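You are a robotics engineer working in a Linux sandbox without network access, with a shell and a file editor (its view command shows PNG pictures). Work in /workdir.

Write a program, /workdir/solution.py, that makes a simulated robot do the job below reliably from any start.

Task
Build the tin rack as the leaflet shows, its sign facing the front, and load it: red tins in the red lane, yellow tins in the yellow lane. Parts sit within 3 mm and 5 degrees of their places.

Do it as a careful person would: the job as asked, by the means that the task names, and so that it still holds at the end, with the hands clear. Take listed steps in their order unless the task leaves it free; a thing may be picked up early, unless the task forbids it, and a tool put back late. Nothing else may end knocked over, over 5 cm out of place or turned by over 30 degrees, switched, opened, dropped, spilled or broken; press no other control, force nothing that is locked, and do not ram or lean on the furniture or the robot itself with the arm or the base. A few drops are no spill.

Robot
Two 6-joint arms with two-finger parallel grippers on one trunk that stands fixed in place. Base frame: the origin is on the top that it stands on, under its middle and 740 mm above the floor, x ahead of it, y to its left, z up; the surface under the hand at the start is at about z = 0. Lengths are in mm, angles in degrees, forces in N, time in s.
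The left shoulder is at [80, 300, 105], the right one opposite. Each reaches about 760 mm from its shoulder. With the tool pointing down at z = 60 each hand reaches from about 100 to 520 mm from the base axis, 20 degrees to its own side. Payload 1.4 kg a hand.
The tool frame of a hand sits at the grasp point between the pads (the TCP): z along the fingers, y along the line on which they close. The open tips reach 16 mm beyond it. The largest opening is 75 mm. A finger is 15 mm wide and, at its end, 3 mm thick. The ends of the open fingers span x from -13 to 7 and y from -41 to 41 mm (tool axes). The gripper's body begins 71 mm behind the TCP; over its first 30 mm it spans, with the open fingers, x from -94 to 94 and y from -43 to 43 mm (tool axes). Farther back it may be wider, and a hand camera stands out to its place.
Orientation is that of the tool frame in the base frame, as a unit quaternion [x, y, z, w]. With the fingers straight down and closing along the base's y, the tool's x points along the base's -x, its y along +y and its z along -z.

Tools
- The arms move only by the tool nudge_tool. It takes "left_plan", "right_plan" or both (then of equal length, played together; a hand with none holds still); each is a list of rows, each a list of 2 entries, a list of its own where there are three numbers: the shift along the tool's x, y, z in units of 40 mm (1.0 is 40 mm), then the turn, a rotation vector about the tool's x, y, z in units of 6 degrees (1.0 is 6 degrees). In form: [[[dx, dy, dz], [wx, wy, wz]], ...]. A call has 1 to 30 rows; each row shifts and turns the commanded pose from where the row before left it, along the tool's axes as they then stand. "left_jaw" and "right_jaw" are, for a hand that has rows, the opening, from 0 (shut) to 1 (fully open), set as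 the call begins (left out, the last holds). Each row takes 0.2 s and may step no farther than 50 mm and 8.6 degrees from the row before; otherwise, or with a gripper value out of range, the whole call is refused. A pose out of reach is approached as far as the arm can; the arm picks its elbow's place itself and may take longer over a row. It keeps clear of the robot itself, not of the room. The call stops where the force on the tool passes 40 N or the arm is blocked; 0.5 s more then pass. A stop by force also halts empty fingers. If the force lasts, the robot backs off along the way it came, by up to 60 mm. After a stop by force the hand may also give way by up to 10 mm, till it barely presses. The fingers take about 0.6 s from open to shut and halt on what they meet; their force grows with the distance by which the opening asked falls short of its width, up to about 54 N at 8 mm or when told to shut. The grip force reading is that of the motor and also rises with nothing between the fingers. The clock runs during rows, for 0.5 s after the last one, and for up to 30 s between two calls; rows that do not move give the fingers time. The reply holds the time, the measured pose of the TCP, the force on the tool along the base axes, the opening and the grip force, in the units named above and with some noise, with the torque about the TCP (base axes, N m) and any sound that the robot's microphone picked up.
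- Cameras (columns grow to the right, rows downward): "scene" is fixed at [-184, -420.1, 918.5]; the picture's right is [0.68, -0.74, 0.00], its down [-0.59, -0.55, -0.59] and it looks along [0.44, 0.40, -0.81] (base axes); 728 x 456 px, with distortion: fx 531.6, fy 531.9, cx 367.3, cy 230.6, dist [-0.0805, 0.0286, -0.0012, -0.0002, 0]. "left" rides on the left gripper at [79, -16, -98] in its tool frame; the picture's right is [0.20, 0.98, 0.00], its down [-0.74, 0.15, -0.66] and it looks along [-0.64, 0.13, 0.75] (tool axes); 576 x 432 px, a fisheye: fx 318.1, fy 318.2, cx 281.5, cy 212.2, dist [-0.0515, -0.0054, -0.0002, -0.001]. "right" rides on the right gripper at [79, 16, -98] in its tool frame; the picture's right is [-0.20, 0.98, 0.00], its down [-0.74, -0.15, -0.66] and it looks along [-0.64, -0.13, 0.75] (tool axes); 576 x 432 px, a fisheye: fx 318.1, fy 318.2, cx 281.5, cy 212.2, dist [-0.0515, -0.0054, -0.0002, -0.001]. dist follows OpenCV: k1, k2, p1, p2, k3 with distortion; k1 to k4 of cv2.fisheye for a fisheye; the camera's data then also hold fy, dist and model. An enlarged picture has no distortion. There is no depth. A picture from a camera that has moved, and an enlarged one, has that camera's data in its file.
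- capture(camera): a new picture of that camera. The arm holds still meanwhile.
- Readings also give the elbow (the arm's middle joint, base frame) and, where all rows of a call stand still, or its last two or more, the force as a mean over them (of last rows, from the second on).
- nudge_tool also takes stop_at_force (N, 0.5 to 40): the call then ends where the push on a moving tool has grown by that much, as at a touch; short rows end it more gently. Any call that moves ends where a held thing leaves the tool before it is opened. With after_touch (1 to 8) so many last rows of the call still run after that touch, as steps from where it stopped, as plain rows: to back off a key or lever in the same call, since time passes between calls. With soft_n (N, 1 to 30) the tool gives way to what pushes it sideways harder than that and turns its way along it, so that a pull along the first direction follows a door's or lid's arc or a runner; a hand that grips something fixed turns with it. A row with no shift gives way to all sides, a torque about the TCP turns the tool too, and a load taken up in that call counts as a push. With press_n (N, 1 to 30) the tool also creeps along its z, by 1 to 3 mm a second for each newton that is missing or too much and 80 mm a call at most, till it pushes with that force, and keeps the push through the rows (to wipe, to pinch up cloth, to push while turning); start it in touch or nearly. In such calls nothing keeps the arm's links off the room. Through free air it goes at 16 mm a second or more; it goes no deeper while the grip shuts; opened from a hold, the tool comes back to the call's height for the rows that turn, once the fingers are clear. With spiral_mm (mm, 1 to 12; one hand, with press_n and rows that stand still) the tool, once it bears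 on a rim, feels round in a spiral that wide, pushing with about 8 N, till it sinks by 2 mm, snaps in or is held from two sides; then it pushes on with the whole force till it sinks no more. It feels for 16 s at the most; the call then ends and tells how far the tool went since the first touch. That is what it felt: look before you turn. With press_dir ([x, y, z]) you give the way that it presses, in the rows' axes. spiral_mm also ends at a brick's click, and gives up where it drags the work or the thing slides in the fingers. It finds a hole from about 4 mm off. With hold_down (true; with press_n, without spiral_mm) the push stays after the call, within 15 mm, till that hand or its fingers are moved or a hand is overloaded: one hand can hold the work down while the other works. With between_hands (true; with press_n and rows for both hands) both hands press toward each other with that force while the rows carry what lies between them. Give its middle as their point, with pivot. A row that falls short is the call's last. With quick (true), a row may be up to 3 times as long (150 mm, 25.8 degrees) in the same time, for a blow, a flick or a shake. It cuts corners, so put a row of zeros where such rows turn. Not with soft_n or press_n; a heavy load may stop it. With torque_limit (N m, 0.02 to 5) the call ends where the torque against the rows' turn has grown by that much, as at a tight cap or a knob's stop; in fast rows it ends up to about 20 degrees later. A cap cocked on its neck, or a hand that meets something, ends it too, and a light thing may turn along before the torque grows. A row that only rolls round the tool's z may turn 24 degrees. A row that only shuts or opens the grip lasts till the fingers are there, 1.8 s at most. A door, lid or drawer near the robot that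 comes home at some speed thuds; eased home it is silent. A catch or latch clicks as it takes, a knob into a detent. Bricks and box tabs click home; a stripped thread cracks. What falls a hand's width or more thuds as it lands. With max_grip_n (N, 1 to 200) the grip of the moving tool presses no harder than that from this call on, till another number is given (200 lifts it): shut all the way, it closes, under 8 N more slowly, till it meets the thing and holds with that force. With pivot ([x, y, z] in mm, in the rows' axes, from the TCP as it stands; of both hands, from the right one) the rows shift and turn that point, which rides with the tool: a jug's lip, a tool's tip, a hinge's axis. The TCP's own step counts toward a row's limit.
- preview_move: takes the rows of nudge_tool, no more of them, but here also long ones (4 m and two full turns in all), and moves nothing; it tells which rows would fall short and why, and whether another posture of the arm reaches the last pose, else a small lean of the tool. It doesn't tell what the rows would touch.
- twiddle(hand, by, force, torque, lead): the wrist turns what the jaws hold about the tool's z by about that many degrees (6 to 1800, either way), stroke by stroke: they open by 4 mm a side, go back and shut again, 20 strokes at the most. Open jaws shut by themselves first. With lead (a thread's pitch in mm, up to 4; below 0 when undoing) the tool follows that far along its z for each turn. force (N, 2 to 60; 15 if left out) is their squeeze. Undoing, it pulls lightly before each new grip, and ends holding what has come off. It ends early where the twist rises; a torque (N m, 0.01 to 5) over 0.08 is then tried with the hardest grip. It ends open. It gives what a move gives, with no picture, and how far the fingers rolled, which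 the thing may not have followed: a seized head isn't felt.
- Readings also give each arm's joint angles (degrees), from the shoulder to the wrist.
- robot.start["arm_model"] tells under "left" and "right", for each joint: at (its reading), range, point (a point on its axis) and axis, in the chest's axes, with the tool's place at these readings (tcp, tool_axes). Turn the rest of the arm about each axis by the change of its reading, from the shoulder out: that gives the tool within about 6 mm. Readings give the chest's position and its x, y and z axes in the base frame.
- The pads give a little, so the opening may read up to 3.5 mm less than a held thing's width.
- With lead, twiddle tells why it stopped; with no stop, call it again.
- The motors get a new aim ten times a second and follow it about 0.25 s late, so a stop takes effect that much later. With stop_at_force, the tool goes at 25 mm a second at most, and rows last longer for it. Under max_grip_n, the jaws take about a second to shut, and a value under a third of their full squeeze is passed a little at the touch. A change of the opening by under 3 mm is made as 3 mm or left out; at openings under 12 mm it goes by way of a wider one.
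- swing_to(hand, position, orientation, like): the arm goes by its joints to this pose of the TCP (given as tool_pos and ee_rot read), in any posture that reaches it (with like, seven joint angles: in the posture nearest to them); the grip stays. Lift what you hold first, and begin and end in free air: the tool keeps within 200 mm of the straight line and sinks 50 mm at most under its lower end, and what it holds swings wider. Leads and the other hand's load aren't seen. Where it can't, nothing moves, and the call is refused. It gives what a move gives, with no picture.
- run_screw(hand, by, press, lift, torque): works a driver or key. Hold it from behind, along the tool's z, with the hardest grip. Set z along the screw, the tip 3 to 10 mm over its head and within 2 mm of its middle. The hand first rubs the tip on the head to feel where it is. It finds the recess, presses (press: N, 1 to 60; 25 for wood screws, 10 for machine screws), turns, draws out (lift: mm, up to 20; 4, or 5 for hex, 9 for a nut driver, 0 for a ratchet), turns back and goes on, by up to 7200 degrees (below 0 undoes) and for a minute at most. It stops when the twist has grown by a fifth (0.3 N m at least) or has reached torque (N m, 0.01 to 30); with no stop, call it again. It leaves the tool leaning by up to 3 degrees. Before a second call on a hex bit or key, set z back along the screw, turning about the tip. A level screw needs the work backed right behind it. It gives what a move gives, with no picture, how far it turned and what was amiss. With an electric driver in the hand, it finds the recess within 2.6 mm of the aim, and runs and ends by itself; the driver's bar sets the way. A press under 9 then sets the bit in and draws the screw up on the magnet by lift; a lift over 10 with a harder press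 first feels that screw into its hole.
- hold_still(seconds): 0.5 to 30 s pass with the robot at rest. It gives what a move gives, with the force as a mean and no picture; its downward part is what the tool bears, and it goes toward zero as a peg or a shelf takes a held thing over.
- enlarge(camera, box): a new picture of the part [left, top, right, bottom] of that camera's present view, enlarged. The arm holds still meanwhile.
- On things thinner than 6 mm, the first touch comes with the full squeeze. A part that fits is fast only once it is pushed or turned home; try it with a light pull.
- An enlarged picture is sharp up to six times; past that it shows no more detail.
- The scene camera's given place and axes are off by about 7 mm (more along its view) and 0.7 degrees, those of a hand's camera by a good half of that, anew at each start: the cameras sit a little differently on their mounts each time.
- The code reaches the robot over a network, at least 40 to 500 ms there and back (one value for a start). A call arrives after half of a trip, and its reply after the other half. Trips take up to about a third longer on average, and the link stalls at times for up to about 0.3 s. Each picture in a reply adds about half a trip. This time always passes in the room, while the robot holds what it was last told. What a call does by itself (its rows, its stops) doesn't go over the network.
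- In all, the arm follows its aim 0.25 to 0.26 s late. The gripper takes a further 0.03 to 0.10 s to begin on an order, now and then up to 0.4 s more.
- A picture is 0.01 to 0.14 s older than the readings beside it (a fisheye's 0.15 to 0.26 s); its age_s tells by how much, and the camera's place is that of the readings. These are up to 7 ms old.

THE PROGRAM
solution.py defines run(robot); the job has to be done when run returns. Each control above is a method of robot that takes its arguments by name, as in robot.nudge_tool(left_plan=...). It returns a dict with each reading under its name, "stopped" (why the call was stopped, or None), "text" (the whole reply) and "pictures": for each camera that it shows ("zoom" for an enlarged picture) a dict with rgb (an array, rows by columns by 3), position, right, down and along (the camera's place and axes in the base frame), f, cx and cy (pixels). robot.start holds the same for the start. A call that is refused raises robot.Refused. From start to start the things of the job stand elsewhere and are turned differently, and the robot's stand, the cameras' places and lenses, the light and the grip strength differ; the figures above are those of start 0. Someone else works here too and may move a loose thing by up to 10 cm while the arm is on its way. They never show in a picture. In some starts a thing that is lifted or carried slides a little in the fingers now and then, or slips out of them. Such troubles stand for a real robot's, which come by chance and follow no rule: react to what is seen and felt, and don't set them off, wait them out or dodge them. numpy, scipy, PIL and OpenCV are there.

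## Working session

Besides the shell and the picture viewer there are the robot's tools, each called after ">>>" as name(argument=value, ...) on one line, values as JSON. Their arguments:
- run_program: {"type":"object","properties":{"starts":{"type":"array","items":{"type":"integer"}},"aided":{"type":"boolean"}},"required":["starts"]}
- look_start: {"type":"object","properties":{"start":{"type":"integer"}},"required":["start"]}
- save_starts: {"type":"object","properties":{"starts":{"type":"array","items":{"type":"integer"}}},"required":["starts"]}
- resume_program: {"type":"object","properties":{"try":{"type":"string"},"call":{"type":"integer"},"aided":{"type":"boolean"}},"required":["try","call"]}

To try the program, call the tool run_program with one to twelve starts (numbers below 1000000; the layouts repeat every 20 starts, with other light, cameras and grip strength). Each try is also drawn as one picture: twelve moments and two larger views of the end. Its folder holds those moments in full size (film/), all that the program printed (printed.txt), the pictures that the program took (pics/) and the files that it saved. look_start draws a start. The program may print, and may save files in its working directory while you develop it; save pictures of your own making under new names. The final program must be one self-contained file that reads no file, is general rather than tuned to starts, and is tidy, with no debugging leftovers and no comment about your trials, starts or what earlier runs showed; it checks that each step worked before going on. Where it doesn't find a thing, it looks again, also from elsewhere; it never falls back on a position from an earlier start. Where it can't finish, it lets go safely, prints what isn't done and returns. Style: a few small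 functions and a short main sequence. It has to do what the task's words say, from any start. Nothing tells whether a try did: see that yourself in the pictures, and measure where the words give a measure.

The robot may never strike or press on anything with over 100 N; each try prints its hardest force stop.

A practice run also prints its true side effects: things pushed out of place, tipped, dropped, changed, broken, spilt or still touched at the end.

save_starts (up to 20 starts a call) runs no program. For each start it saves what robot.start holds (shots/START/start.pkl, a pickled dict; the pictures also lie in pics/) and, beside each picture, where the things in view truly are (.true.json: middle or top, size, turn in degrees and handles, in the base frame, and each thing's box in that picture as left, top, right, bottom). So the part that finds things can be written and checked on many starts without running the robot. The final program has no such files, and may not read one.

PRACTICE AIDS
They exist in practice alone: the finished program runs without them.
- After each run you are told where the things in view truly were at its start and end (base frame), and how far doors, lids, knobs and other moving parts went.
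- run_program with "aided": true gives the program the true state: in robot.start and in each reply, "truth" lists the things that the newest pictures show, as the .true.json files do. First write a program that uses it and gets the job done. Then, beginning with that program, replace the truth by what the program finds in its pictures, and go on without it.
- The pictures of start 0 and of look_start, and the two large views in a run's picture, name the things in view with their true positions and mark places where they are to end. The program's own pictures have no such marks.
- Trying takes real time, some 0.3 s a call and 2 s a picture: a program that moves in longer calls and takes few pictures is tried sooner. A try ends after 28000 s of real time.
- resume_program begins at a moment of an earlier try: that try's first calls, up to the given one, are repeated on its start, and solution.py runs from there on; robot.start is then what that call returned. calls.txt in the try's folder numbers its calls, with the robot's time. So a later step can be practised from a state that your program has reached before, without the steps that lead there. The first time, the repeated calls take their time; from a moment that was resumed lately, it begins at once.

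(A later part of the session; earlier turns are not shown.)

```bash
cd /workdir; echo "{}" > cfg.txt; cat src/a_geom.py src/b_shapes.py src/c_vision.py
```

```text
from collections import namedtuple
from contextlib import suppress
from functools import lru_cache, partial
from itertools import islice, permutations, product

import cv2
import numpy as np
from scipy.linalg import block_diag, eigh
from scipy.sparse.csgraph import dijkstra
from scipy.spatial import ConvexHull
from scipy.spatial.distance import cdist
from scipy.spatial.transform import Rotation as Rot

X, Y, Z = np.eye(3)


def shift(x=0.0, y=0.0, z=0.0):
    T = np.eye(4)
    T[:3, 3] = x, y, z
    return T


def turn(axis, degrees):
    T = np.eye(4)
    T[:3, :3] = cv2.Rodrigues(np.radians(degrees) * np.asarray(axis, float))[0]
    return T


def pose_of(v):
    """Pose from [x, y, z in mm, rotation vector in degrees]."""
    return shift(*v[:3]) @ turn(v[3:6], 1.0)


def vector_of(T):
    return np.r_[T[:3, 3], Rot.from_matrix(T[:3, :3]).as_rotvec(degrees=True)]


def inv(T):
    return np.linalg.inv(T)


def apply(T, points):
    return np.asarray(points, float) @ T[:3, :3].T + T[:3, 3]


def heading(T):
    return np.degrees(np.arctan2(T[1, 0], T[0, 0]))


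def wrap(degrees):
    return (degrees + 180.0) % 360.0 - 180.0


def first(option):
    return option[0]


def blend(A, B, s):
    """The pose a share s of the way from A to B."""
    return A @ pose_of(s * vector_of(inv(A) @ B))


DOWN = turn(Y, 180)
SHOULDER = {"left": np.array([60.0, 300.0, 105.0]), "right": np.array([60.0, -300.0, 105.0])}
SHOULDER_OUT, UPPER_ARM, FOREARM, FOREARM_BEND, WRIST = 20.0, 264.05, 252.2, 13.75, 74.0
HAND = np.array([44.0, 0.0, 166.3])
LIMITS = np.array([[-140, 140], [-88, 118], [28, 175], [-88, 88], [-88, 88], [-118, 118]], float)


def links(side, q):
    """The frames after each joint; the last is the tool's."""
    steps = [shift(*SHOULDER[side]) @ turn(Z, q[0]),
             shift(x=SHOULDER_OUT) @ turn(Y, q[1]),
             shift(z=UPPER_ARM) @ turn(Y, q[2] - FOREARM_BEND),
             shift(z=FOREARM) @ turn(Y, q[3] + FOREARM_BEND - 180),
             shift(z=-WRIST) @ turn(X, q[4]),
             turn(Z, q[5]) @ DOWN @ shift(*HAND)]
    for i in range(1, 6):
        steps[i] = steps[i - 1] @ steps[i]
    return steps


def tool_at(side, q):
    return links(side, q)[-1]


def joints_for(side, T):
    """Joint angles that give the tool pose T, and the degrees left to the nearest limit."""
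    w = apply(T, -HAND) - SHOULDER[side]
    yaw = np.degrees(np.arctan2(w[1], w[0]))
    M = turn(Z, -yaw) @ T @ DOWN
    pitch, roll = np.arctan2(M[0, 2], M[2, 2]), np.arcsin(np.clip(-M[1, 2], -1, 1))
    spin = np.arctan2(M[1, 0], M[1, 1])
    r = np.hypot(w[0], w[1]) + WRIST * np.sin(pitch) - SHOULDER_OUT
    h = w[2] + WRIST * np.cos(pitch)
    c = (r * r + h * h - UPPER_ARM ** 2 - FOREARM ** 2) / (2 * UPPER_ARM * FOREARM)
    bend = np.arccos(np.clip(c, -1, 1))
    lean = np.arctan2(r, h) - np.arctan2(FOREARM * np.sin(bend), UPPER_ARM + FOREARM * np.cos(bend))
    lean, bend, pitch, roll, spin = np.degrees([lean, bend, pitch, roll, spin])
    q = np.array([yaw, lean, bend + FOREARM_BEND, pitch + 180 - lean - bend - FOREARM_BEND, roll, spin])
    return q, room_of(q)


def room_of(q):
    return min((q - LIMITS[:, 0]).min(), (LIMITS[:, 1] - q).min())


# ---------------------------------------------------------------- shapes of the parts

def hull(points):
    """The bounding planes (outward normal, offset) of the convex solid round the points."""
    return np.unique(ConvexHull(points).equations.round(5), axis=0)


def corners(xs, ys, zs):
    return np.array([(x, y, z) for x in xs for y in ys for z in zs], float)


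def dots(a, b, step):
    n = max(1, int(np.linalg.norm(np.subtract(b, a)) / step))
    return a + (np.arange(n)[:, None] + 0.5) / n * np.subtract(b, a)


class Shape:
    """A thing in its own frame: x along its length, z up.

    edges: rows of point, direction and the normals of the two faces that meet there, each as long
    as its face is wide. solids: convex pieces. rim: points for keeping clear. painted: how far from
    its middle the faces have its colour.
    """

    def __init__(self, name, colour=None):
        self.name, self.colour, self.painted, self.round, self.thickness = name, colour, 0.0, False, 0.0
        self.edges, self.solids, self.rim = np.zeros((0, 12)), [], np.zeros((0, 3))

    def edge(self, a, b, face, other, step=3.0):
        along = np.subtract(b, a) / np.linalg.norm(np.subtract(b, a))
        self.edges = np.vstack([self.edges] + [np.r_[p, along, face, other] for p in dots(a, b, step)])

    def outline(self, x0, x1, y0, y1, z):
        ring = [(x0, y0, z), (x1, y0, z), (x1, y1, z), (x0, y1, z)]
        for a, b in zip(ring, ring[1:] + ring[:1]):
            self.edge(a, b, 99 * Z, 99 * Z, 4.0)

    def solid(self, points):
        self.solids.append(hull(points))
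        self.rim = np.vstack([self.rim, points])
        return self

    def foot(self, length, inset):
        """The tapered lowest millimetres of a part that goes into the base. Its edges count only as outlines."""
        signs = np.array([(-1, -1, 0), (1, -1, 0), (1, 1, 0), (-1, 1, 0)])
        upper = signs * (length / 2, self.thickness / 2, 0) + FOOT * Z
        lower = upper - signs * (*inset, 0) - FOOT * Z
        for i, out in enumerate((-X, -Y, X, Y)):
            taper = (FOOT * out - inset[i % 2] * Z) / 99
            self.edge(upper[i - 1], upper[i], 9 * out, taper)
            self.edge(lower[i - 1], lower[i], -Z, taper)
        return self.solid(np.vstack([upper, lower]))

    def add(self, other, T):
        turned = (other.edges.reshape(-1, 4, 3) @ T[:3, :3].T).reshape(-1, 12)
        self.edges = np.vstack([self.edges, turned + np.r_[T[:3, 3], np.zeros(9)]])
        self.solids += [planes @ inv(T) for planes in other.solids]
        self.rim = np.vstack([self.rim, apply(T, other.rim)])


def prism(name, colour, profile, thickness, pieces):
    """A board cut to an anticlockwise profile in x and z; pieces are convex parts of that profile."""
    shape, half = Shape(name, colour), thickness / 2 * Y
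    shape.painted, shape.thickness = 0.0 if colour == "cream" else np.inf, thickness
    ring = np.array([(x, 0, z) for x, z in profile], float)
    sides = np.roll(ring, -1, 0) - ring
    faces = np.cross(Y, sides)
    for i, (a, side, face) in enumerate(zip(ring, sides, faces)):
        if np.linalg.norm(side) > 5 and not a[2] == a[2] + side[2] == FOOT:
            for s in (-1, 1):
                shape.edge(a + s * half, a + side + s * half, 25 * s * Y, face * thickness / np.linalg.norm(face))
        if a[2] != FOOT and np.cross(sides[i - 1], side)[1] < -0.5 * np.linalg.norm(side) * np.linalg.norm(sides[i - 1]):
            shape.edge(a - 0.8 * half, a + 0.8 * half, faces[i - 1], face, 2.0)
        shape.rim = np.vstack([shape.rim, dots(a - half, a + side - half, 20), dots(a + half, a + side + half, 20)])
    for piece in pieces:
        shape.solid([(x, y, z) for x, z in piece for y in (-half[1], half[1])])
    return shape


def notch(x, mouth, depth):
    """A notch with a lead-in, run through from +x to -x when it is cut downward (depth below 0)."""
    s = -np.sign(depth)
    side = [(5.3, mouth), (3.45, mouth - s * 4), (3.45, mouth + depth)]
    return [(x + s * w, z) for w, z in side] + [(x - s * w, z) for w, z in side[::-1]]


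def box2(x0, x1, z0, z1):
    return [(x0, z0), (x1, z0), (x1, z1), (x0, z1)]


def base_shape():
    shape = Shape("base", "blue").solid(corners((-100, 100), (-122, 122), (0, TOP)))
    shape.thickness = PITCH - 35.4
    shape.rim = np.vstack([corners((-100, 100), np.linspace(-122, 122, 13), (0, TOP)), corners(range(-80, 81, 20), (-122, 122), (0, TOP))])
    shape.outline(-100, 100, -122.2, 122, TOP)
    shape.outline(-70.6, 70.6, SIGN_Y - 1.8, SIGN_Y + 1.8, TOP)
    for x in (-PITCH, 0, PITCH):
        shape.outline(x - 3.4, x + 3.4, WALL_Y - 85.9, WALL_Y + 85.9, TOP)
    for x in (-PITCH / 2, PITCH / 2):
        shape.outline(x - 17.7, x + 17.7, RAMP_Y - 76.7, RAMP_Y + 76.7, TOP)
        shape.outline(x - 30.2, x + 30.2, -102.9, -76.5, TOP)
    return shape


def wall_shape():
    profile = ([(-85, FOOT), (85, FOOT), (85, TAB), (105, TAB), (105, HIGH)] + notch(NOTCH, HIGH, -12) + [(74, HIGH), (-66, LOW)]
               + notch(-NOTCH, LOW, -12) + [(-105, LOW), (-105, TAB), (-85, TAB)])
    pieces = [box2(-85, 85, FOOT, TAB + 1), box2(-105, 105, TAB, LOW), [(-66, LOW), (105, LOW - 1), (105, HIGH), (74, HIGH)]]
    return prism("wall", "wood", profile, 6, pieces).foot(170, (1.5, 1.5))


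def bar_shape():
    notches = [point for x in (-PITCH, 0, PITCH) for point in notch(x, 0, 16)]
    return prism("cross bar", "green", [(-98, 0)] + notches + [(98, 0), (98, 36), (-98, 36)], 6, [box2(-98, 98, 0, 36)])


def sign_shape():
    return prism("sign", "cream", box2(-70, 70, FOOT, 36), 3, [box2(-70, 70, FOOT, 36)]).foot(140, (1.5, 0.7))


def ramp_shape():
    profile = [(-76, FOOT), (76, FOOT), (76, RAMP_HIGH), (-76, RAMP_LOW)]
    return prism("ramp", "brown", profile, 34, [profile]).foot(152, (1.5, 1.5))


def tin_shape(colour):
    """A tin about its middle; its edges are those of the paper label and the outlines of its two beads."""
    shape = Shape(colour + " tin", colour)
    shape.painted, shape.round, shape.thickness = LABEL + 1, True, 2 * TIN_R
    out = [np.array([0, np.cos(a), np.sin(a)]) for a in np.radians(np.arange(0, 360, 7.5))]
    for before, n, after in zip(np.roll(out, 1, 0), out, np.roll(out, -1, 0)):
        shape.edge(LABEL_R * n - LABEL * X, LABEL_R * n + LABEL * X, (before + n) / 99, (n + after) / 99)
        for s in (-1, 1):
            shape.edge(LABEL_R * n + s * LABEL * X, LABEL_R * after + s * LABEL * X, 8 * n, 8 * n)
            across = [np.cos(a) * n + np.sin(a) * s * X for a in np.radians(np.arange(-15, 76, 15))]
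            for inner, m, outer in zip(across[::2], across[1::2], across[2::2]):
                point = (RIM_R - BEAD) * n + (RIM_X - BEAD) * s * X + BEAD * m
                shape.edge(point + before - after, point + after - before, inner / 99, outer / 99, 9.0)
    return shape.solid([LABEL_R * n + x * X for n in out[::3] for x in (-35, 35)])


def board_shape(loaded):
    """The parts board with its rails, bare or with the six plates standing in them."""
    shape = Shape("parts board", "green").solid(corners((-140, 140), (-135, 135), (0, BOARD)))
    shape.outline(-140, 140, -135, 135, BOARD)
    for plate, y in PLATES:
        shape.solid(corners((-60, 60), (y - 8, y + 8), (0, BOARD + (20 if plate is WALL else 12))))
        if loaded:
            shape.add(plate, shift(0, y, BOARD))
    return shape


@lru_cache(None)
def hand_shape(opening):
    """The gripper in the tool frame; its edges are the fingers' outlines."""
    shape = Shape("hand")
    for s in (-1, 1):
        front = [(x, s * (opening / 2 + t), z) for x, t, z in FINGER_FRONT]
        back = [(x, s * (opening / 2 + 0.7), z) for x, z in FINGER_BACK]
        for line in (front, back):
            for a, b in zip(line, line[1:]):
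                shape.edge(a, b, 0 * Z, 0 * Z, 2.5)
        cuts = [corners((x, 7), (s * opening / 2, s * (opening / 2 + t)), [z]) for x, t, z in FINGER_CUTS]
        for a, b in zip(cuts, cuts[1:]):
            shape.solid(np.vstack([a, (a + b) / 2, b]))
    shape.solid(corners((-86, -40, 8), (-50, -25, 0, 25, 50), (-68, -110)))
    shape.rim = np.vstack([shape.rim, CAMERA_BOX, corners((-80, -8), (-35, 35), (-150, -200))])
    return shape


TOP, BOARD, PITCH, WALL_Y, RAMP_Y, SIGN_Y = 21.0, 9.0, 80.0, 9.5, 5.5, -111.85
FOOT, TAB, LOW, HIGH, NOTCH = 3.0, 9.3, 59.2, 83.0, 92.0
RAMP_LOW, RAMP_HIGH, TIN_R, LABEL_R, LABEL = 16.0, 32.0, 26.5, 26.0, 30.5
SLOPE = (RAMP_HIGH - RAMP_LOW) / 152
RIM_R, RIM_X, BEAD = 26.5, 35.0, 1.3
FINGER_FRONT = [(6.07, 3.56, 12), (6.32, 4.8, 4), (6.58, 6.18, -5), (6.83, 7.7, -14), (7.08, 11.25, -23),
                (7.33, 14.72, -32), (7.59, 18.21, -41), (7.84, 21.69, -50)]
FINGER_BACK = [(-9.52, 12), (-14.87, 6), (-19.75, 0), (-25.05, -8), (-30.44, -16), (-37.53, -26)]
FINGER_CUTS = [(-7, 3, 16), (-20, 5.5, 0), (-29, 7.7, -14), (-48, 18, -40), (-80, 25, -68)]
CAMERA_BOX = corners((65, 95), (-30, 0, 30), (-84, -112))
BASE, WALL, BAR, SIGN, RAMP = base_shape(), wall_shape(), bar_shape(), sign_shape(), ramp_shape()
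TINS = {colour: tin_shape(colour) for colour in ("red", "yellow")}
PLATES = [(SIGN, -115), (BAR, -69), (BAR, -23), (WALL, 23), (WALL, 69), (WALL, 115)]
KIT, BARE_BOARD = board_shape(True), board_shape(False)


# ---------------------------------------------------------------- pictures and edges

def sample(image, uv):
    uv = uv.astype(np.float32)
    return cv2.remap(image, uv[..., 0], uv[..., 1], cv2.INTER_LINEAR, borderMode=cv2.BORDER_REPLICATE)


COLOURS = {"blue": [(-1, 1, 0.06), (0, 1, -0.14)], "green": [(-1, 0, 0.12), (0, -1, 0.16)],
           "red": [(1, 0.7, 0.36)], "yellow": [(-1.5, -1, 0.42), (1, 0, 0.0)],
           "brown": [(1, 0.45, 0.12), (0, -1, 0.26), (-1, -0.7, -0.3)], "wood": [(0, -1, 0.24), (1, 0, 0.02), (0, 1, -1.2)],
           "cream": [(1, 0, -0.08), (-1, 0, -0.35), (0, 1, -0.5), (0, -1, 0.0)]}


def likeness(rgb, colour):
    """From 0 to 1, how well pixels lie within a colour's bounds on log red over green and log blue over green."""
    r, g, b = np.moveaxis(np.log(rgb + 2), -1, 0)
    inside = np.min([u * (r - g) + v * (b - g) - bound for u, v, bound in COLOURS[colour]], 0)
    return np.clip(inside / 0.08 + 0.5, 0, 1)


class Picture:
    """A picture of a hand camera, whole (fisheye) or enlarged (no distortion)."""

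    def __init__(self, data, eye):
        self.eye = eye
        self.image = cv2.GaussianBlur(data["rgb"].astype(np.float32), (0, 0), 0.7)
        self.f, self.centre = np.array([data["f"], data.get("fy", data["f"])]), np.array([data["cx"], data["cy"]])
        self.dist = data["dist"] if data.get("model") == "fisheye" else None
        self.pose = shift(*data["position"])
        self.pose[:3, :3] = Rot.from_matrix(np.c_[data["right"], data["down"], data["along"]]).as_matrix()

    def project(self, points):
        r = np.hypot(points[..., 0], points[..., 1]) + 1e-9
        a = np.minimum(np.arctan2(r, points[..., 2]), 1.4)
        radius = np.tan(a) if self.dist is None else a * np.polyval(np.r_[self.dist[::-1], 1], a * a)
        return points[..., :2] * (radius / r)[..., None] * self.f + self.centre

    def shows(self, points):
        uv = self.project(points)
        inside = (uv > 4).all(-1) & (uv < np.array(self.image.shape[1::-1]) - 5).all(-1)
        return inside & (points[..., 2] > 0.54 * np.linalg.norm(points, axis=-1))


def hidden(points, solids):
    """Which points, in the camera's frame, lie behind one of the solids: (pose, planes, margin) each."""
    covered = np.zeros(len(points), bool)
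    for T, planes, margin in solids:
        normals = planes[:, :3] @ T[:3, :3].T
        at_lens = planes[:, 3] - normals @ T[:3, 3] - margin
        slope = points @ normals.T + 1e-12
        reach = -at_lens / slope
        covered |= np.where(slope < 0, reach, 0).max(1) < np.minimum(np.where(slope > 0, reach, 1).min(1), 1)
    return covered


def facing_edges(picture, shape, M):
    """The edge samples that would show if nothing were in the way, with the shape at M in the camera's frame."""
    edges = shape.edges
    to_lens = inv(M)[:3, 3] - edges[:, :3]
    scale = picture.f[0] / (to_lens ** 2).sum(1)
    a, b = (to_lens * edges[:, 6:9]).sum(1) * scale, (to_lens * edges[:, 9:]).sum(1) * scale
    edges = edges[(a * b <= 0) | (np.minimum(a, b) > 3)]
    own = [] if shape.name == "hand" else [(M, planes, -0.4) for planes in shape.solids]
    return edges[~hidden(apply(M, edges[:, :3]), own)]


def seen_edges(picture, shape, M, solids):
    edges = facing_edges(picture, shape, M)
    edges = edges[picture.shows(apply(M, edges[:, :3]))]
    return edges[~hidden(apply(M, edges[:, :3]), solids)]


def edge_motion(picture, M, edges):
    """Each edge sample's pixel, the way along and across it, and how a small move of the shape shifts it across."""
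    points = apply(M, edges[:, :3])
    uv = picture.project(points)
    G = np.stack([picture.project(points + 0.1 * M[:3, i]) - uv for i in range(3)], -1) * 10
    along = np.einsum("nij,nj->ni", G, edges[:, 3:6])
    along /= np.linalg.norm(along, axis=1, keepdims=True) + 1e-9
    across = along[:, ::-1] * [-1, 1]
    g = np.einsum("ni,nij->nj", across, G)
    return uv, along, across, np.c_[g, np.radians(np.cross(edges[:, :3], g))]


def edge_profiles(picture, shape, M, edges, reach, step):
    """Contrast across each edge sample, counting only where the shape's colour is on the inner side."""
    uv, along, across, J = edge_motion(picture, M, edges)
    offsets = np.arange(-reach - step, reach + 1.1 * step, step)
    line = uv[:, None] + offsets[:, None] * across[:, None]
    colours = sum(sample(picture.image, line + a * along[:, None]) for a in (-1.5, 0, 1.5)) / 3
    contrast = np.linalg.norm(colours[:, 2:] - colours[:, :-2], axis=2) / (2 * step)
    if shape.painted:
        to_lens, faces = inv(M)[:3, 3] - edges[:, :3], (edges[:, 6:9], edges[:, 9:])
        outline = (to_lens * faces[0]).sum(1) * (to_lens * faces[1]).sum(1) < 0
        outward = (J[:, :3] * sum(n / np.linalg.norm(n, axis=1, keepdims=True) for n in faces)).sum(1) * outline
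        before, after = (likeness(sample(picture.image, line[:, 1:-1] + d * across[:, None]), shape.colour) for d in (-2, 2))
        coloured = np.maximum(before * (outward >= 0)[:, None], after * (outward <= 0)[:, None])
        contrast *= np.where(abs(edges[:, :1]) < shape.painted, 0.1 + 0.9 * coloured, 0.5)
    return offsets[1:-1], contrast, J


def search_pose(picture, shape, guess, cov, solids, rng):
    """The pose with the most contrast along the shape's edges, among ever closer random draws."""
    M, root, W = guess, np.linalg.cholesky(cov), inv(cov)
    for _ in range(6):
        edges = seen_edges(picture, shape, M, solids)
        edges = edges[::len(edges) // 250 + 1]
        if len(edges) < 8:
            break
        _, contrast, J = edge_profiles(picture, shape, M, edges, 60, 1.0)
        spread = np.sqrt(((J @ root) ** 2).sum(1).mean())
        if spread < 0.5:
            break
        blur = np.clip(spread / 4, 0.7, 4)
        gain = cv2.GaussianBlur(contrast / (contrast + 8), (1, 2 * int(3 * blur) + 1)[::-1], blur)
        gain -= cv2.blur(gain, (2 * int(4 * blur) + 5, 1))
        draws = np.vstack([np.zeros(6), rng.standard_normal((3000, 6)) @ root.T])
        score = gain[np.arange(len(J)), np.clip(np.rint(draws @ J.T).astype(int) + 60, 0, 120)].mean(1)
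        total = draws + vector_of(inv(guess) @ M)
        M = M @ pose_of(draws[np.argmax(score - 0.002 / blur * ((total @ W) * total).sum(1))])
        root = root @ np.linalg.cholesky(inv(np.eye(6) + root.T @ J.T @ J @ root / len(J) / (0.3 * spread) ** 2))
    return M


Fit = namedtuple("Fit", "pose information gradient share support count cover")


def refine_pose(picture, shape, M, guess, cov, solids):
    """Robust least squares from the shape's edges to the nearest edges of the picture."""
    W = inv(cov)
    for reach in (4, 3, 2, 2):
        edges = seen_edges(picture, shape, M, solids)
        if len(edges) < 8:
            return Fit(guess, np.zeros((6, 6)), np.zeros(6), 0.0, 0.0, 0, 0.0)
        offsets, contrast, J = edge_profiles(picture, shape, M, edges, reach + 1, 0.5)
        inner = contrast[:, 1:-1]
        peaks = inner * (inner >= contrast[:, :-2]) * (inner >= contrast[:, 2:])
        k = (peaks * np.exp(-0.5 * (offsets[1:-1] / reach) ** 2)).argmax(1) + 1
        a, b, c = (contrast[np.arange(len(k)), k + i] for i in (-1, 0, 1))
        found = offsets[k] + np.clip(0.25 * (a - c) / np.minimum(a - 2 * b + c, -1e-6), -0.5, 0.5)
        strength = b / (b + 8) * (peaks.max(1) > 2.5)
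        step, start = np.zeros(6), vector_of(inv(guess) @ M)
        for _ in range(6):
            w = strength / (1 + ((found - J @ step) / (0.25 * reach + 0.1)) ** 2) ** 2 / EDGE_NOISE ** 2
            H = J.T @ (J * w[:, None])
            step = np.linalg.solve(H + W, J.T @ (w * found) - W @ start)
        M = M @ pose_of(step)
    error = found - J @ step
    hits = (abs(error) < max(1, 0.3 * np.median(np.linalg.norm(J[:, :3], axis=1)))) & (strength > 0)
    floor = 1.5 * np.mean(J[:, :3] ** 2) * np.eye(6)
    support = eigh(J[hits].T @ J[hits] + floor, J.T @ J + floor, eigvals_only=True)[0]
    return Fit(M, H, J.T @ (w * error), hits.mean(), support, len(edges), len(edges) / len(facing_edges(picture, shape, M)))


def merit(fit):
    return (2 * fit.share + fit.support) / 3 * fit.cover ** 0.3


def sound(fit, least, sure=0.95):
    """Enough edges match, and either they pin the pose down in every direction or nearly all of them match."""
    return fit.count >= 20 and fit.share >= least and (fit.support >= 0.3 or fit.share >= sure)


def fit_shape(picture, shape, guess, cov, solids):
    """The best of several fits; with a wide doubt they set out from poses drawn at random."""
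    rng, fits = np.random.default_rng(0), [refine_pose(picture, shape, guess, guess, cov, solids)]
    wide = np.trace(cov[3:, 3:]) > 100
    while len(fits) < 2 or len(fits) < (24 if wide else 5) and max(min(fit.share, fit.support + 0.3) for fit in fits) < 0.86:
        start = guess @ pose_of(rng.multivariate_normal(np.zeros(6), cov)) if wide and len(fits) > 1 else guess
        found = search_pose(picture, shape, start, cov * (0.3 if wide else 1), solids, rng)
        fits.append(refine_pose(picture, shape, found, guess, cov, solids))
    return max(fits, key=merit)


def sightings(picture, camera, solids, colour, patches, level):
    """Places and headings, best first, where rectangles (y, length, width) at a height stand out in a colour."""
    xs, ys = np.arange(60, 740, 4), np.arange(-640, 700, 4)
    points = apply(inv(camera), corners(xs, ys, [level]))
    likely = likeness(sample(picture.image, picture.project(points).reshape(len(xs), -1, 2)), colour)
    clear = (picture.shows(points) & ~hidden(points, solids) & (np.linalg.norm(points, axis=1) < 700)).reshape(likely.shape)
    view, near = np.where(clear, likely, 0.25).astype(np.float32), corners(*[np.arange(-180, 181, 4)] * 2, [0])
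    scores = []
    for yaw in range(0, 180, 5):
        x, y, _ = apply(turn(Z, -yaw), near).T.reshape(3, 91, 91)
        outside = np.min([np.maximum(abs(x) - length / 2, abs(y - at) - width / 2) for at, length, width in patches], 0)
        inner, ring = outside <= 0, (outside > 5) & (outside < 18)
        scores.append(cv2.filter2D(view, -1, inner / inner.sum() - ring / ring.sum()))
    best, yaws, found = np.max(scores, 0), 5 * np.argmax(scores, 0), []
    while best.max() > 0.25 and len(found) < 6:
        i, j = np.unravel_index(best.argmax(), best.shape)
        found.append(shift(xs[i], ys[j]) @ turn(Z, yaws[i, j]))
        x, y, _ = abs(apply(inv(found[-1]), corners(xs, ys, [0])).T.reshape(3, *best.shape))
        best[(x < 0.7 * patches[0][1]) & (y < max(0.7 * patches[0][2], 20))] = 0
    return found


EDGE_NOISE = 0.8
```

```bash
cd /workdir; cat src/d_world.py src/e_arm.py src/f_plan.py
```

```text
# ---------------------------------------------------------------- what is known of arms and parts

class World:
    """One Kalman filter over the arms' errors and the poses of the parts."""

    def __init__(self, robot):
        self.robot, self.x, self.P, self.parts, self.troubles = robot, np.zeros(0), np.zeros((0, 0)), [], 0
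        self.left, self.right = Arm(self, "left"), Arm(self, "right")
        self.arms, self.surroundings = (self.left, self.right), standing_things()

    def unknowns(self, sigmas):
        index = len(self.x) + np.arange(len(sigmas))
        self.x, self.P = np.r_[self.x, np.zeros(len(sigmas))], block_diag(self.P, np.diag(np.square(sigmas)))
        return index

    def forget(self, index, keep, sigmas):
        """Keep only a share of what is known of some unknowns, and add new doubt."""
        keep = np.broadcast_to(keep, len(index))
        self.x[index] *= keep
        self.P[index] *= keep[:, None]
        self.P[:, index] *= keep
        self.P[index, index] += np.square(sigmas)

    def linearise(self, relation, index, x):
        M = relation(x)
        J = np.zeros((6, len(x)))
        for i in index:
            J[:, i] = vector_of(inv(M) @ relation(x + 0.01 * (np.arange(len(x)) == i))) * 100
        return M, J

    def relation(self, eye, thing):
        return (lambda x: inv(eye.camera(x)) @ thing.pose(x)), np.unique(np.r_[eye.chain(), eye.mount_error, thing.chain()])

    def expect(self, eye, thing):
        """The pose of a thing in a hand camera's frame, and its covariance."""
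        M, J = self.linearise(*self.relation(eye, thing), self.x)
        return M, J @ self.P @ J.T + 1e-4 * np.eye(6)

    def learn(self, eye, thing, fit):
        damp = inv(np.eye(6) + fit.information @ FIT_FLOOR)
        H, g, x = damp @ fit.information, damp @ fit.gradient, self.x
        for _ in range(3):
            M, J = self.linearise(*self.relation(eye, thing), x)
            K = self.P @ J.T @ inv(np.eye(6) + H @ J @ self.P @ J.T)
            x = self.x + K @ (g - H @ (vector_of(inv(fit.pose) @ M) - J @ (x - self.x)))
        P = self.P - K @ H @ J @ self.P
        self.x, self.P = x, (P + P.T) / 2

    def blockers(self, eye, *things):
        """The solids that may hide some things from a camera, in that camera's frame."""
        to_camera = inv(eye.camera())
        others = [other for other in self.parts + list(self.arms) if other not in things and other.known]
        margins = [1.5 if other in self.arms else 0.0 if other.shape is BASE else 0.8 for other in others]
        poses = [to_camera @ other.pose() for other in others]
        solids = [(T, planes, m) for other, T, m in zip(others, poses, margins) for planes in other.shape.solids]
        return solids + [(to_camera, planes, 0.0) for planes in limbs(eye.other.side, eye.other.q + eye.other.errors())]

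    def measure(self, thing, picture):
        return fit_shape(picture, thing.shape, *self.expect(picture.eye, thing), self.blockers(picture.eye, thing))

    def match(self, thing, picture, least, sure):
        """Fit a thing in a picture and learn from the fit if it is sound. Gives whether it is, and a score."""
        guess, cov = self.expect(picture.eye, thing)
        fit = self.measure(thing, picture)
        off = vector_of(inv(guess) @ fit.pose)
        good = sound(fit, least, sure) and off @ inv(cov + FIT_FLOOR * 9) @ off < 30
        if good:
            self.learn(picture.eye, thing, fit)
        return good, (2 * fit.share + fit.support) / 3

    def see(self, thing, *pictures, least=0.6, doubts=(), sure=0.95):
        """Find a thing in pictures. If it fits poorly where expected, try each of the doubts and keep what fits best."""
        x, P = self.x.copy(), self.P.copy()
        good, scores = zip(*[self.match(thing, picture, least, sure) for picture in pictures])
        best = np.mean(scores) + (0.05 if any(good) else 0), any(good), self.x, self.P
        for sigmas, (leading, *others) in product(doubts, permutations(pictures)):
            if best[0] > 0.75 and best[1]:
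                break
            self.x, self.P = x.copy(), P.copy()
            thing.doubt(sigmas)
            good, score = self.match(thing, leading, max(least, 0.72), sure)
            if good:
                score = np.mean([score] + [self.match(thing, picture, least, sure)[1] for picture in others])
                log("doubt", sigmas, leading.eye.side, round(score, 2), "against", round(best[0], 2), best[1])
                best = max(best, (score, True, self.x, self.P), key=first)
        _, seen, self.x, self.P = best
        return seen


FIT_FLOOR = np.diag([0.1, 0.1, 0.1, 0.04, 0.04, 0.04]) ** 2


class Part:
    """A thing of the job. Its pose is kept relative to what carries it: the table, the base or a hand."""

    def __init__(self, world, shape):
        self.world, self.shape, self.known, self.parent, self.anchor = world, shape, False, None, np.eye(4)
        self.error, self.origin = world.unknowns(np.ones(6)), None
        world.parts.append(self)

    @property
    def contents(self):
        return [part for part in self.world.parts if part.parent is self]

    def chain(self):
        return np.r_[self.error, self.parent.chain()] if self.parent else self.error

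    def pose(self, x=None):
        x = self.world.x if x is None else x
        return (self.parent.pose(x) if self.parent else np.eye(4)) @ self.anchor @ pose_of(x[self.error])

    def put(self, T, sigmas, parent=None):
        """Start afresh from the pose T in the robot's frame."""
        self.known, self.parent, self.anchor = True, parent, inv(parent.pose()) @ T if parent else T
        self.world.forget(self.error, 0, sigmas)

    def doubt(self, sigmas):
        self.world.forget(self.error, 1, sigmas)


class Mishap(Exception):
    """A step did not go as planned."""


class Arm:
    """An arm with its gripper and camera. Poses are true ones: the joints' errors are allowed for."""
    known = True

    def __init__(self, world, side):
        self.world, self.side, self.q = world, side, None
        self.offset = world.unknowns([1.5, 1.5, 1.5, 1.5, 1.5, 3.5])
        self.play = world.unknowns(PLAY)
        self.mount_error = world.unknowns([2.5, 2.5, 4.5, 0.3, 0.3, 0.3])
        self.note(world.robot.start)
        self.park = self.aim = self.sent = self.q
        self.sag, self.friction, self.way = np.zeros((3, 6))
        self.lens = Picture(world.robot.start["pictures"][side], self)
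        self.mount = inv(tool_at(side, self.q)) @ self.lens.pose

    @property
    def other(self):
        return next(arm for arm in self.world.arms if arm is not self)

    @property
    def load(self):
        return next((part for part in self.world.parts if part.parent is self), None)

    def load_points(self):
        """Points on what the hand holds, in the tool's frame."""
        return apply(inv(self.pose()) @ self.load.pose(), self.load.shape.rim) if self.load else np.zeros((0, 3))

    def note(self, reply):
        T = shift(*reply[self.side + "_tool_pos"])
        T[:3, :3] = Rot.from_quat(reply[self.side + "_ee_rot"]).as_matrix()
        self.moved_to(T)
        self.opening, self.upthrust = reply[self.side + "_finger_gap"], reply[self.side + "_wrist_force"][2]
        self.shape = hand_shape(round(self.opening * 2) / 2)

    def moved_to(self, reading):
        q = joints_for(self.side, reading)[0]
        if self.q is not None:
            travel = np.maximum(abs(q - self.q) - 0.1, 0)
            keep = np.exp(-travel / 15)
            self.world.forget(self.play, keep, np.hypot(PLAY * np.sqrt(1 - keep ** 2), 0.5 * np.minimum(travel, PLAY)))
        self.q = q

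    def chain(self):
        return np.r_[self.offset, self.play]

    def errors(self, x=None):
        x = self.world.x if x is None else x
        return x[self.offset] + x[self.play]

    def pose(self, x=None):
        return tool_at(self.side, self.q + self.errors(x))

    def camera(self, x=None):
        x = self.world.x if x is None else x
        return self.pose(x) @ self.mount @ pose_of(x[self.mount_error])

    def joints(self, T):
        """The readings at which the tool truly has the pose T."""
        return joints_for(self.side, T)[0] - self.errors()

    def nearest(self, T):
        """The same; but where the wrist can't bend that far the tool leans outward, and out of reach it comes nearer."""
        for _ in range(60):
            q = self.joints(T)
            at, outward = shift(*T[:3, 3]), turn(Z, q[0])
            if q[2] < LIMITS[2, 0] + 2:
                T = shift(*-(0.3 + 0.25 * (LIMITS[2, 0] + 2 - q[2])) * outward[:3, 0]) @ T
            elif q[3] > LIMITS[3, 1] - 2.9:
                T = at @ turn(outward[:3, 1], 0.4 * (LIMITS[3, 1] - 3 - q[3])) @ inv(at) @ T
            else:
                break
        return np.clip(q, LIMITS[:, 0] + 2, LIMITS[:, 1] - 2)

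    def rows(self, path):
        """The rows that take the command through a list of joint readings."""
        poses = [tool_at(self.side, q) for q in [self.sent] + path]
        steps = [vector_of(inv(a) @ b) for a, b in zip(poses, poses[1:])]
        return [[(v[:3] / 40).tolist(), (v[3:] / 6).tolist()] for v in steps]

    def allowance(self, q):
        """What the command needs beyond the readings q, for the joints' sag and for the weight of the base."""
        if not self.load or self.load.shape is not BASE:
            return self.sag
        return self.sag + GIVE * [(tool_at(self.side, q + step) - tool_at(self.side, q))[2, 3] for step in np.eye(6)]

    def follow(self, route, opening=None, touching=False):
        """Move by the joints through a list of readings, with the joints' sag and friction made up for."""
        jaw, commands = {} if opening is None else {self.side + "_jaw": opening / 75}, []
        for q in route:
            self.way, self.aim = np.where(abs(q - self.aim) > 0.03, np.sign(q - self.aim), self.way), q
            commands.append(np.clip(q + self.allowance(q) + self.friction * self.way, LIMITS[:, 0] + 1, LIMITS[:, 1] - 1))
        path = self.stations(commands)
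        for i in range(0, len(path), 30):
            reply = self.world.robot.nudge_tool(**{self.side + "_plan": self.rows(path[i:i + 30])}, **jaw)
            for arm in self.world.arms:
                arm.note(reply)
            self.sent = path[i:i + 30][-1]
            if reply["stopped"] or abs(self.q + self.allowance(self.q) - self.sent).max() > 6:
                log("SYNC", reply["stopped"], self.sent, self.sag, self.q)
                self.aim, self.sent, self.sag = self.q, self.q, np.zeros(6)
                raise Mishap(reply["stopped"] or "the arm fell short of its aim")
        if not touching:
            self.sag = np.clip(self.sag + 0.7 * (self.aim - self.q), -4, 4)

    def feel_friction(self):
        """Turn all joints a little to and fro and see how far they trail."""
        start, lags = self.aim, []
        for way in (1, -1, 1, -1):
            self.follow([start + 1.5 * way * np.array([1, -1, 1, 1, 1, 1])] * 2, touching=True)
            lags.append((self.aim - self.q) * self.way)
        self.friction = np.clip(0.85 * np.mean(lags, 0), 0, 1)
        log("friction", self.friction)

    def stations(self, route):
        path = [self.sent]
        for q in route:
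            path += stations(self.side, path[-1], q)
        return path[1:]

    def swing(self, route, **options):
        """The same, with a pause at the end to settle."""
        self.follow(route + route[-1:], **options)

    def line(self, T, step=15.0, **options):
        """Move the tool straight to the pose T."""
        here = tool_at(self.side, self.aim + self.errors())
        n = int(np.linalg.norm(T[:3, 3] - here[:3, 3]) / step) + 1
        self.swing([self.nearest(blend(here, T, (i + 1) / n)) for i in range(n)], **options)

    def above(self, q):
        """How far the tool is above where it would be at the readings q."""
        return (tool_at(self.side, self.q) - tool_at(self.side, q))[2, 3]

    def apart(self, a, b):
        """How far the load's places lie apart at two joint readings; height counts less."""
        off = apply(tool_at(self.side, a), self.load_points()) - apply(tool_at(self.side, b), self.load_points())
        return np.linalg.norm(off * (1, 1, 0.35), axis=1).max()

    def hover(self, goal):
        """Come down on the readings goal, each joint always from the same side, till the load is in place."""
        away = self.nearest(shift(z=10) @ tool_at(self.side, goal + self.errors())) - goal
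        away = np.where(abs(away) > abs(RUN_UP), away, np.where(abs(away) > 0.2, np.copysign(RUN_UP, away), RUN_UP))
        for within in (0.6, 0.8, 1.0, 1.2):
            self.swing([goal + away, goal + away, goal + away / 2, goal])
            log("hover", round(self.apart(self.q, goal), 2), self.q - goal)
            if self.apart(self.q, goal) < within:
                return

    def jaw(self, opening):
        """Open or shut the fingers with the arm at ease where it is."""
        self.aim, self.way = self.q, np.zeros(6)
        self.follow([self.q] * 3, opening, touching=True)

    def snap(self, points=None):
        """A picture; given points, one enlarged round them."""
        robot = self.world.robot
        if points is None:
            picture = Picture(robot.capture(camera=self.side)["pictures"][self.side], self)
        else:
            size = np.array(self.lens.image.shape[1::-1])
            uv = np.clip(self.lens.project(apply(inv(self.camera()), points)), 0, size)
            half = np.clip(np.ptp(uv, axis=0).max() / 2 + 10, 45, 170)
            middle = np.clip((uv.min(0) + uv.max(0)) / 2, half, size - half)
            picture = Picture(robot.enlarge(camera=self.side, box=np.r_[middle - half, middle + half].tolist())["pictures"]["zoom"], self)
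        self.moved_to(picture.pose @ inv(self.mount))
        return picture


PLAY = np.array([0.2, 0.25, 0.25, 0.2, 0.15, 0.2])
GIVE = np.array([0, 0.66, 0.72, 4.2, 4.2, 0])
RUN_UP = np.array([0.8, -0.8, 0.8, 0.8, -1.3, 1.2])


def stations(side, a, b):
    """Joint readings from a (left out) to b, no more than 36 mm and 7.2 degrees apart at the tool."""
    n = 1
    while True:
        path = [a + (b - a) * i / n for i in range(n + 1)]
        poses = [tool_at(side, q) for q in path]
        moves = np.array([vector_of(inv(p) @ q) for p, q in zip(poses, poses[1:])])
        worst = max(np.linalg.norm(moves[:, :3], axis=1).max() / 36, np.linalg.norm(moves[:, 3:], axis=1).max() / 7.2)
        if worst <= 1:
            return path[1:]
        n = int(n * worst) + 1


# ---------------------------------------------------------------- keeping clear

class Obstacles:
    """All that an arm has to keep clear of, as convex solids in the robot's frame."""

    def __init__(self, arm, ignore=(), floor=0.0):
        world = arm.world
        solids = list(world.surroundings)
        if arm.other not in ignore:
            solids += limbs(arm.other.side, arm.other.q + arm.other.errors()) + [hull(apply(arm.other.pose(), arm.other.shape.rim))]
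        for part in world.parts:
            if part.known and part.parent is not arm and part not in ignore:
                to_part = inv(part.pose())
                solids += [planes @ to_part for planes in part.shape.solids]
        self.arm, self.planes, self.floor = arm, np.vstack(solids), floor
        self.starts = np.cumsum([0] + [len(planes) for planes in solids[:-1]])
        self.points = np.vstack([arm.shape.rim, arm.load_points()])

    def gap(self, T, points=None):
        """The least distance to an obstacle with the tool at T; below 0 inside one."""
        points = apply(T, self.points if points is None else points)
        outside = np.maximum.reduceat(self.planes[:, :3] @ points.T + self.planes[:, 3:], self.starts)
        return min(outside.min(), points[:, 2].min() - self.floor)

    def gap_at(self, q):
        return self.gap(tool_at(self.arm.side, q + self.arm.errors()))


def limbs(side, q):
    """Convex solids round an arm's links and its camera."""
    cube, frames = corners(*[(-38, 38)] * 3), links(side, q)
    joints = [T[:3, 3] for T in frames[1:5]] + [apply(frames[-1], (-HAND[0], 0, -140))]
    return [hull(np.vstack([a + cube, b + cube])) for a, b in zip(joints, joints[1:])] + [hull(apply(frames[-1], CAMERA_BOX))]


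def standing_things(leaflet=None):
    """The camera mast, the arms' feet and the leaflet, given by the middle of its foot.

    Till that is known, a slab covers all the parts too.
    """
    x, y, wide = (440, 60, 330) if leaflet is None else (*leaflet, 240)
    solids = [corners((-200, 35), (-60, 60), (0, 900)),
              corners((20, 105), (245, 355), (0, 150)), corners((20, 105), (-355, -245), (0, 150)),
              np.vstack([corners((x, 750), (y - wide, y + wide), [0]), corners((x + 160, 750), (y - wide, y + wide), [280])])]
    if leaflet is None:
        solids.append(corners((100, 700), (-600, 800), (0, 95)))
    return [hull(points) for points in solids]


def routes(arm, goal, clear):
    """Clear ways to the readings goal, the shortest first, through places drawn at random above the direct one."""
    rng, nodes = np.random.default_rng(1), [arm.q, goal]

    @lru_cache(None)
    def passable(i, j):
        return all(map(clear, rng.permutation(np.linspace(nodes[i], nodes[j], int(abs(nodes[j] - nodes[i]).max() / 2.5) + 2))))

    if passable(0, 1):
        yield [goal]
    for size in np.linspace(0.15, 1, 120):
        q = arm.q + (goal - arm.q) * np.clip(rng.uniform(-0.4, 1.4), 0, 1)
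        if rng.random() < 0.5:
            q = arm.nearest(shift(*size * rng.normal([0, 0, 100], 45)) @ tool_at(arm.side, q + arm.errors()))
        else:
            q = np.clip(q + size * rng.normal([0, -35, 20, 0, 0, 0], [6, 12, 22, 18, 8, 5]), LIMITS[:, 0] + 4, LIMITS[:, 1] - 4)
        if clear(q):
            nodes.append(q)
    lengths = cdist(nodes, nodes) + 10
    lengths[0, 1] = 0
    while True:
        before, way = dijkstra(lengths, indices=0, return_predecessors=True)[1], [1]
        while way[0] > 0:
            way.insert(0, before[way[0]])
        if way[0] < 0:
            return
        legs = sorted(zip(way, way[1:]), key=min)
        blocked = next((leg for leg in legs if not passable(*leg)), None)
        if not blocked:
            yield [nodes[i] for i in way[1:]]
        lengths[blocked or (slice(None), way[1])] = 0


def in_reach(arm, route):
    path = arm.stations(route)
    preview = arm.world.robot.preview_move(**{arm.side + "_plan": arm.rows(path[::-(len(path) // 30 + 1)][::-1])})
    if "fall short" in preview["text"]: log("PREVIEW", preview["text"])
    return "fall short" not in preview["text"]


def travel(arm, goal, margin=25.0, **options):
    """Go by the joints to the readings goal, keeping clear by the margin except near both ends."""
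    obstacles = Obstacles(arm)
    ends = [(tool_at(arm.side, q)[:3, 3], max(obstacles.gap_at(q), -3) - 2) for q in (arm.q, goal)]

    def clear(q, share):
        at = tool_at(arm.side, q)[:3, 3]
        return obstacles.gap_at(q) >= min([share * margin] + [gap + share * 0.15 * np.linalg.norm(at - end) for end, gap in ends])

    for share in (1, 0.6, 0.3):
        for route in islice(routes(arm, goal, partial(clear, share=share)), 4):
            if in_reach(arm, route):
                return arm.swing(route, **options)
    raise Mishap("there is no clear way")


def vantages(arm, point, distance, bearing, steep, spread=20.0, margin=30.0, aside=0.0):
    """Costs and joint readings, best first, from which the camera has the point in the free upper half of its picture."""
    rng, obstacles, options = np.random.default_rng(0), Obstacles(arm), []
    for _ in range(2000):
        slant, reach = rng.uniform(5, 65), distance * rng.uniform(0.7, 1.2)
        sight = shift(*point) @ turn(Z, bearing + rng.uniform(-spread, spread)) @ turn(Y, 180 - slant) @ turn(Z, rng.uniform(0, 180))
        T = sight @ shift(z=-reach) @ turn(Y, rng.uniform(-aside, aside)) @ turn(X, -VIEW_ABOVE_AXIS) @ inv(arm.mount)
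        q = arm.joints(T)
        if room_of(q) > 6 and np.linalg.norm(T[:2, 3] - SHOULDER[arm.side][:2]) > 190:
            cost = abs(slant - steep) / 30 + 3 * abs(reach / distance - 1) + np.linalg.norm(q - arm.q) / 200 + abs(q[4]) / 100
            options.append((cost, T, q))
    options.sort(key=lambda option: option[0])
    return ((cost, q) for cost, T, q in options if obstacles.gap(T) > margin)


VIEW_ABOVE_AXIS = 19.0
```

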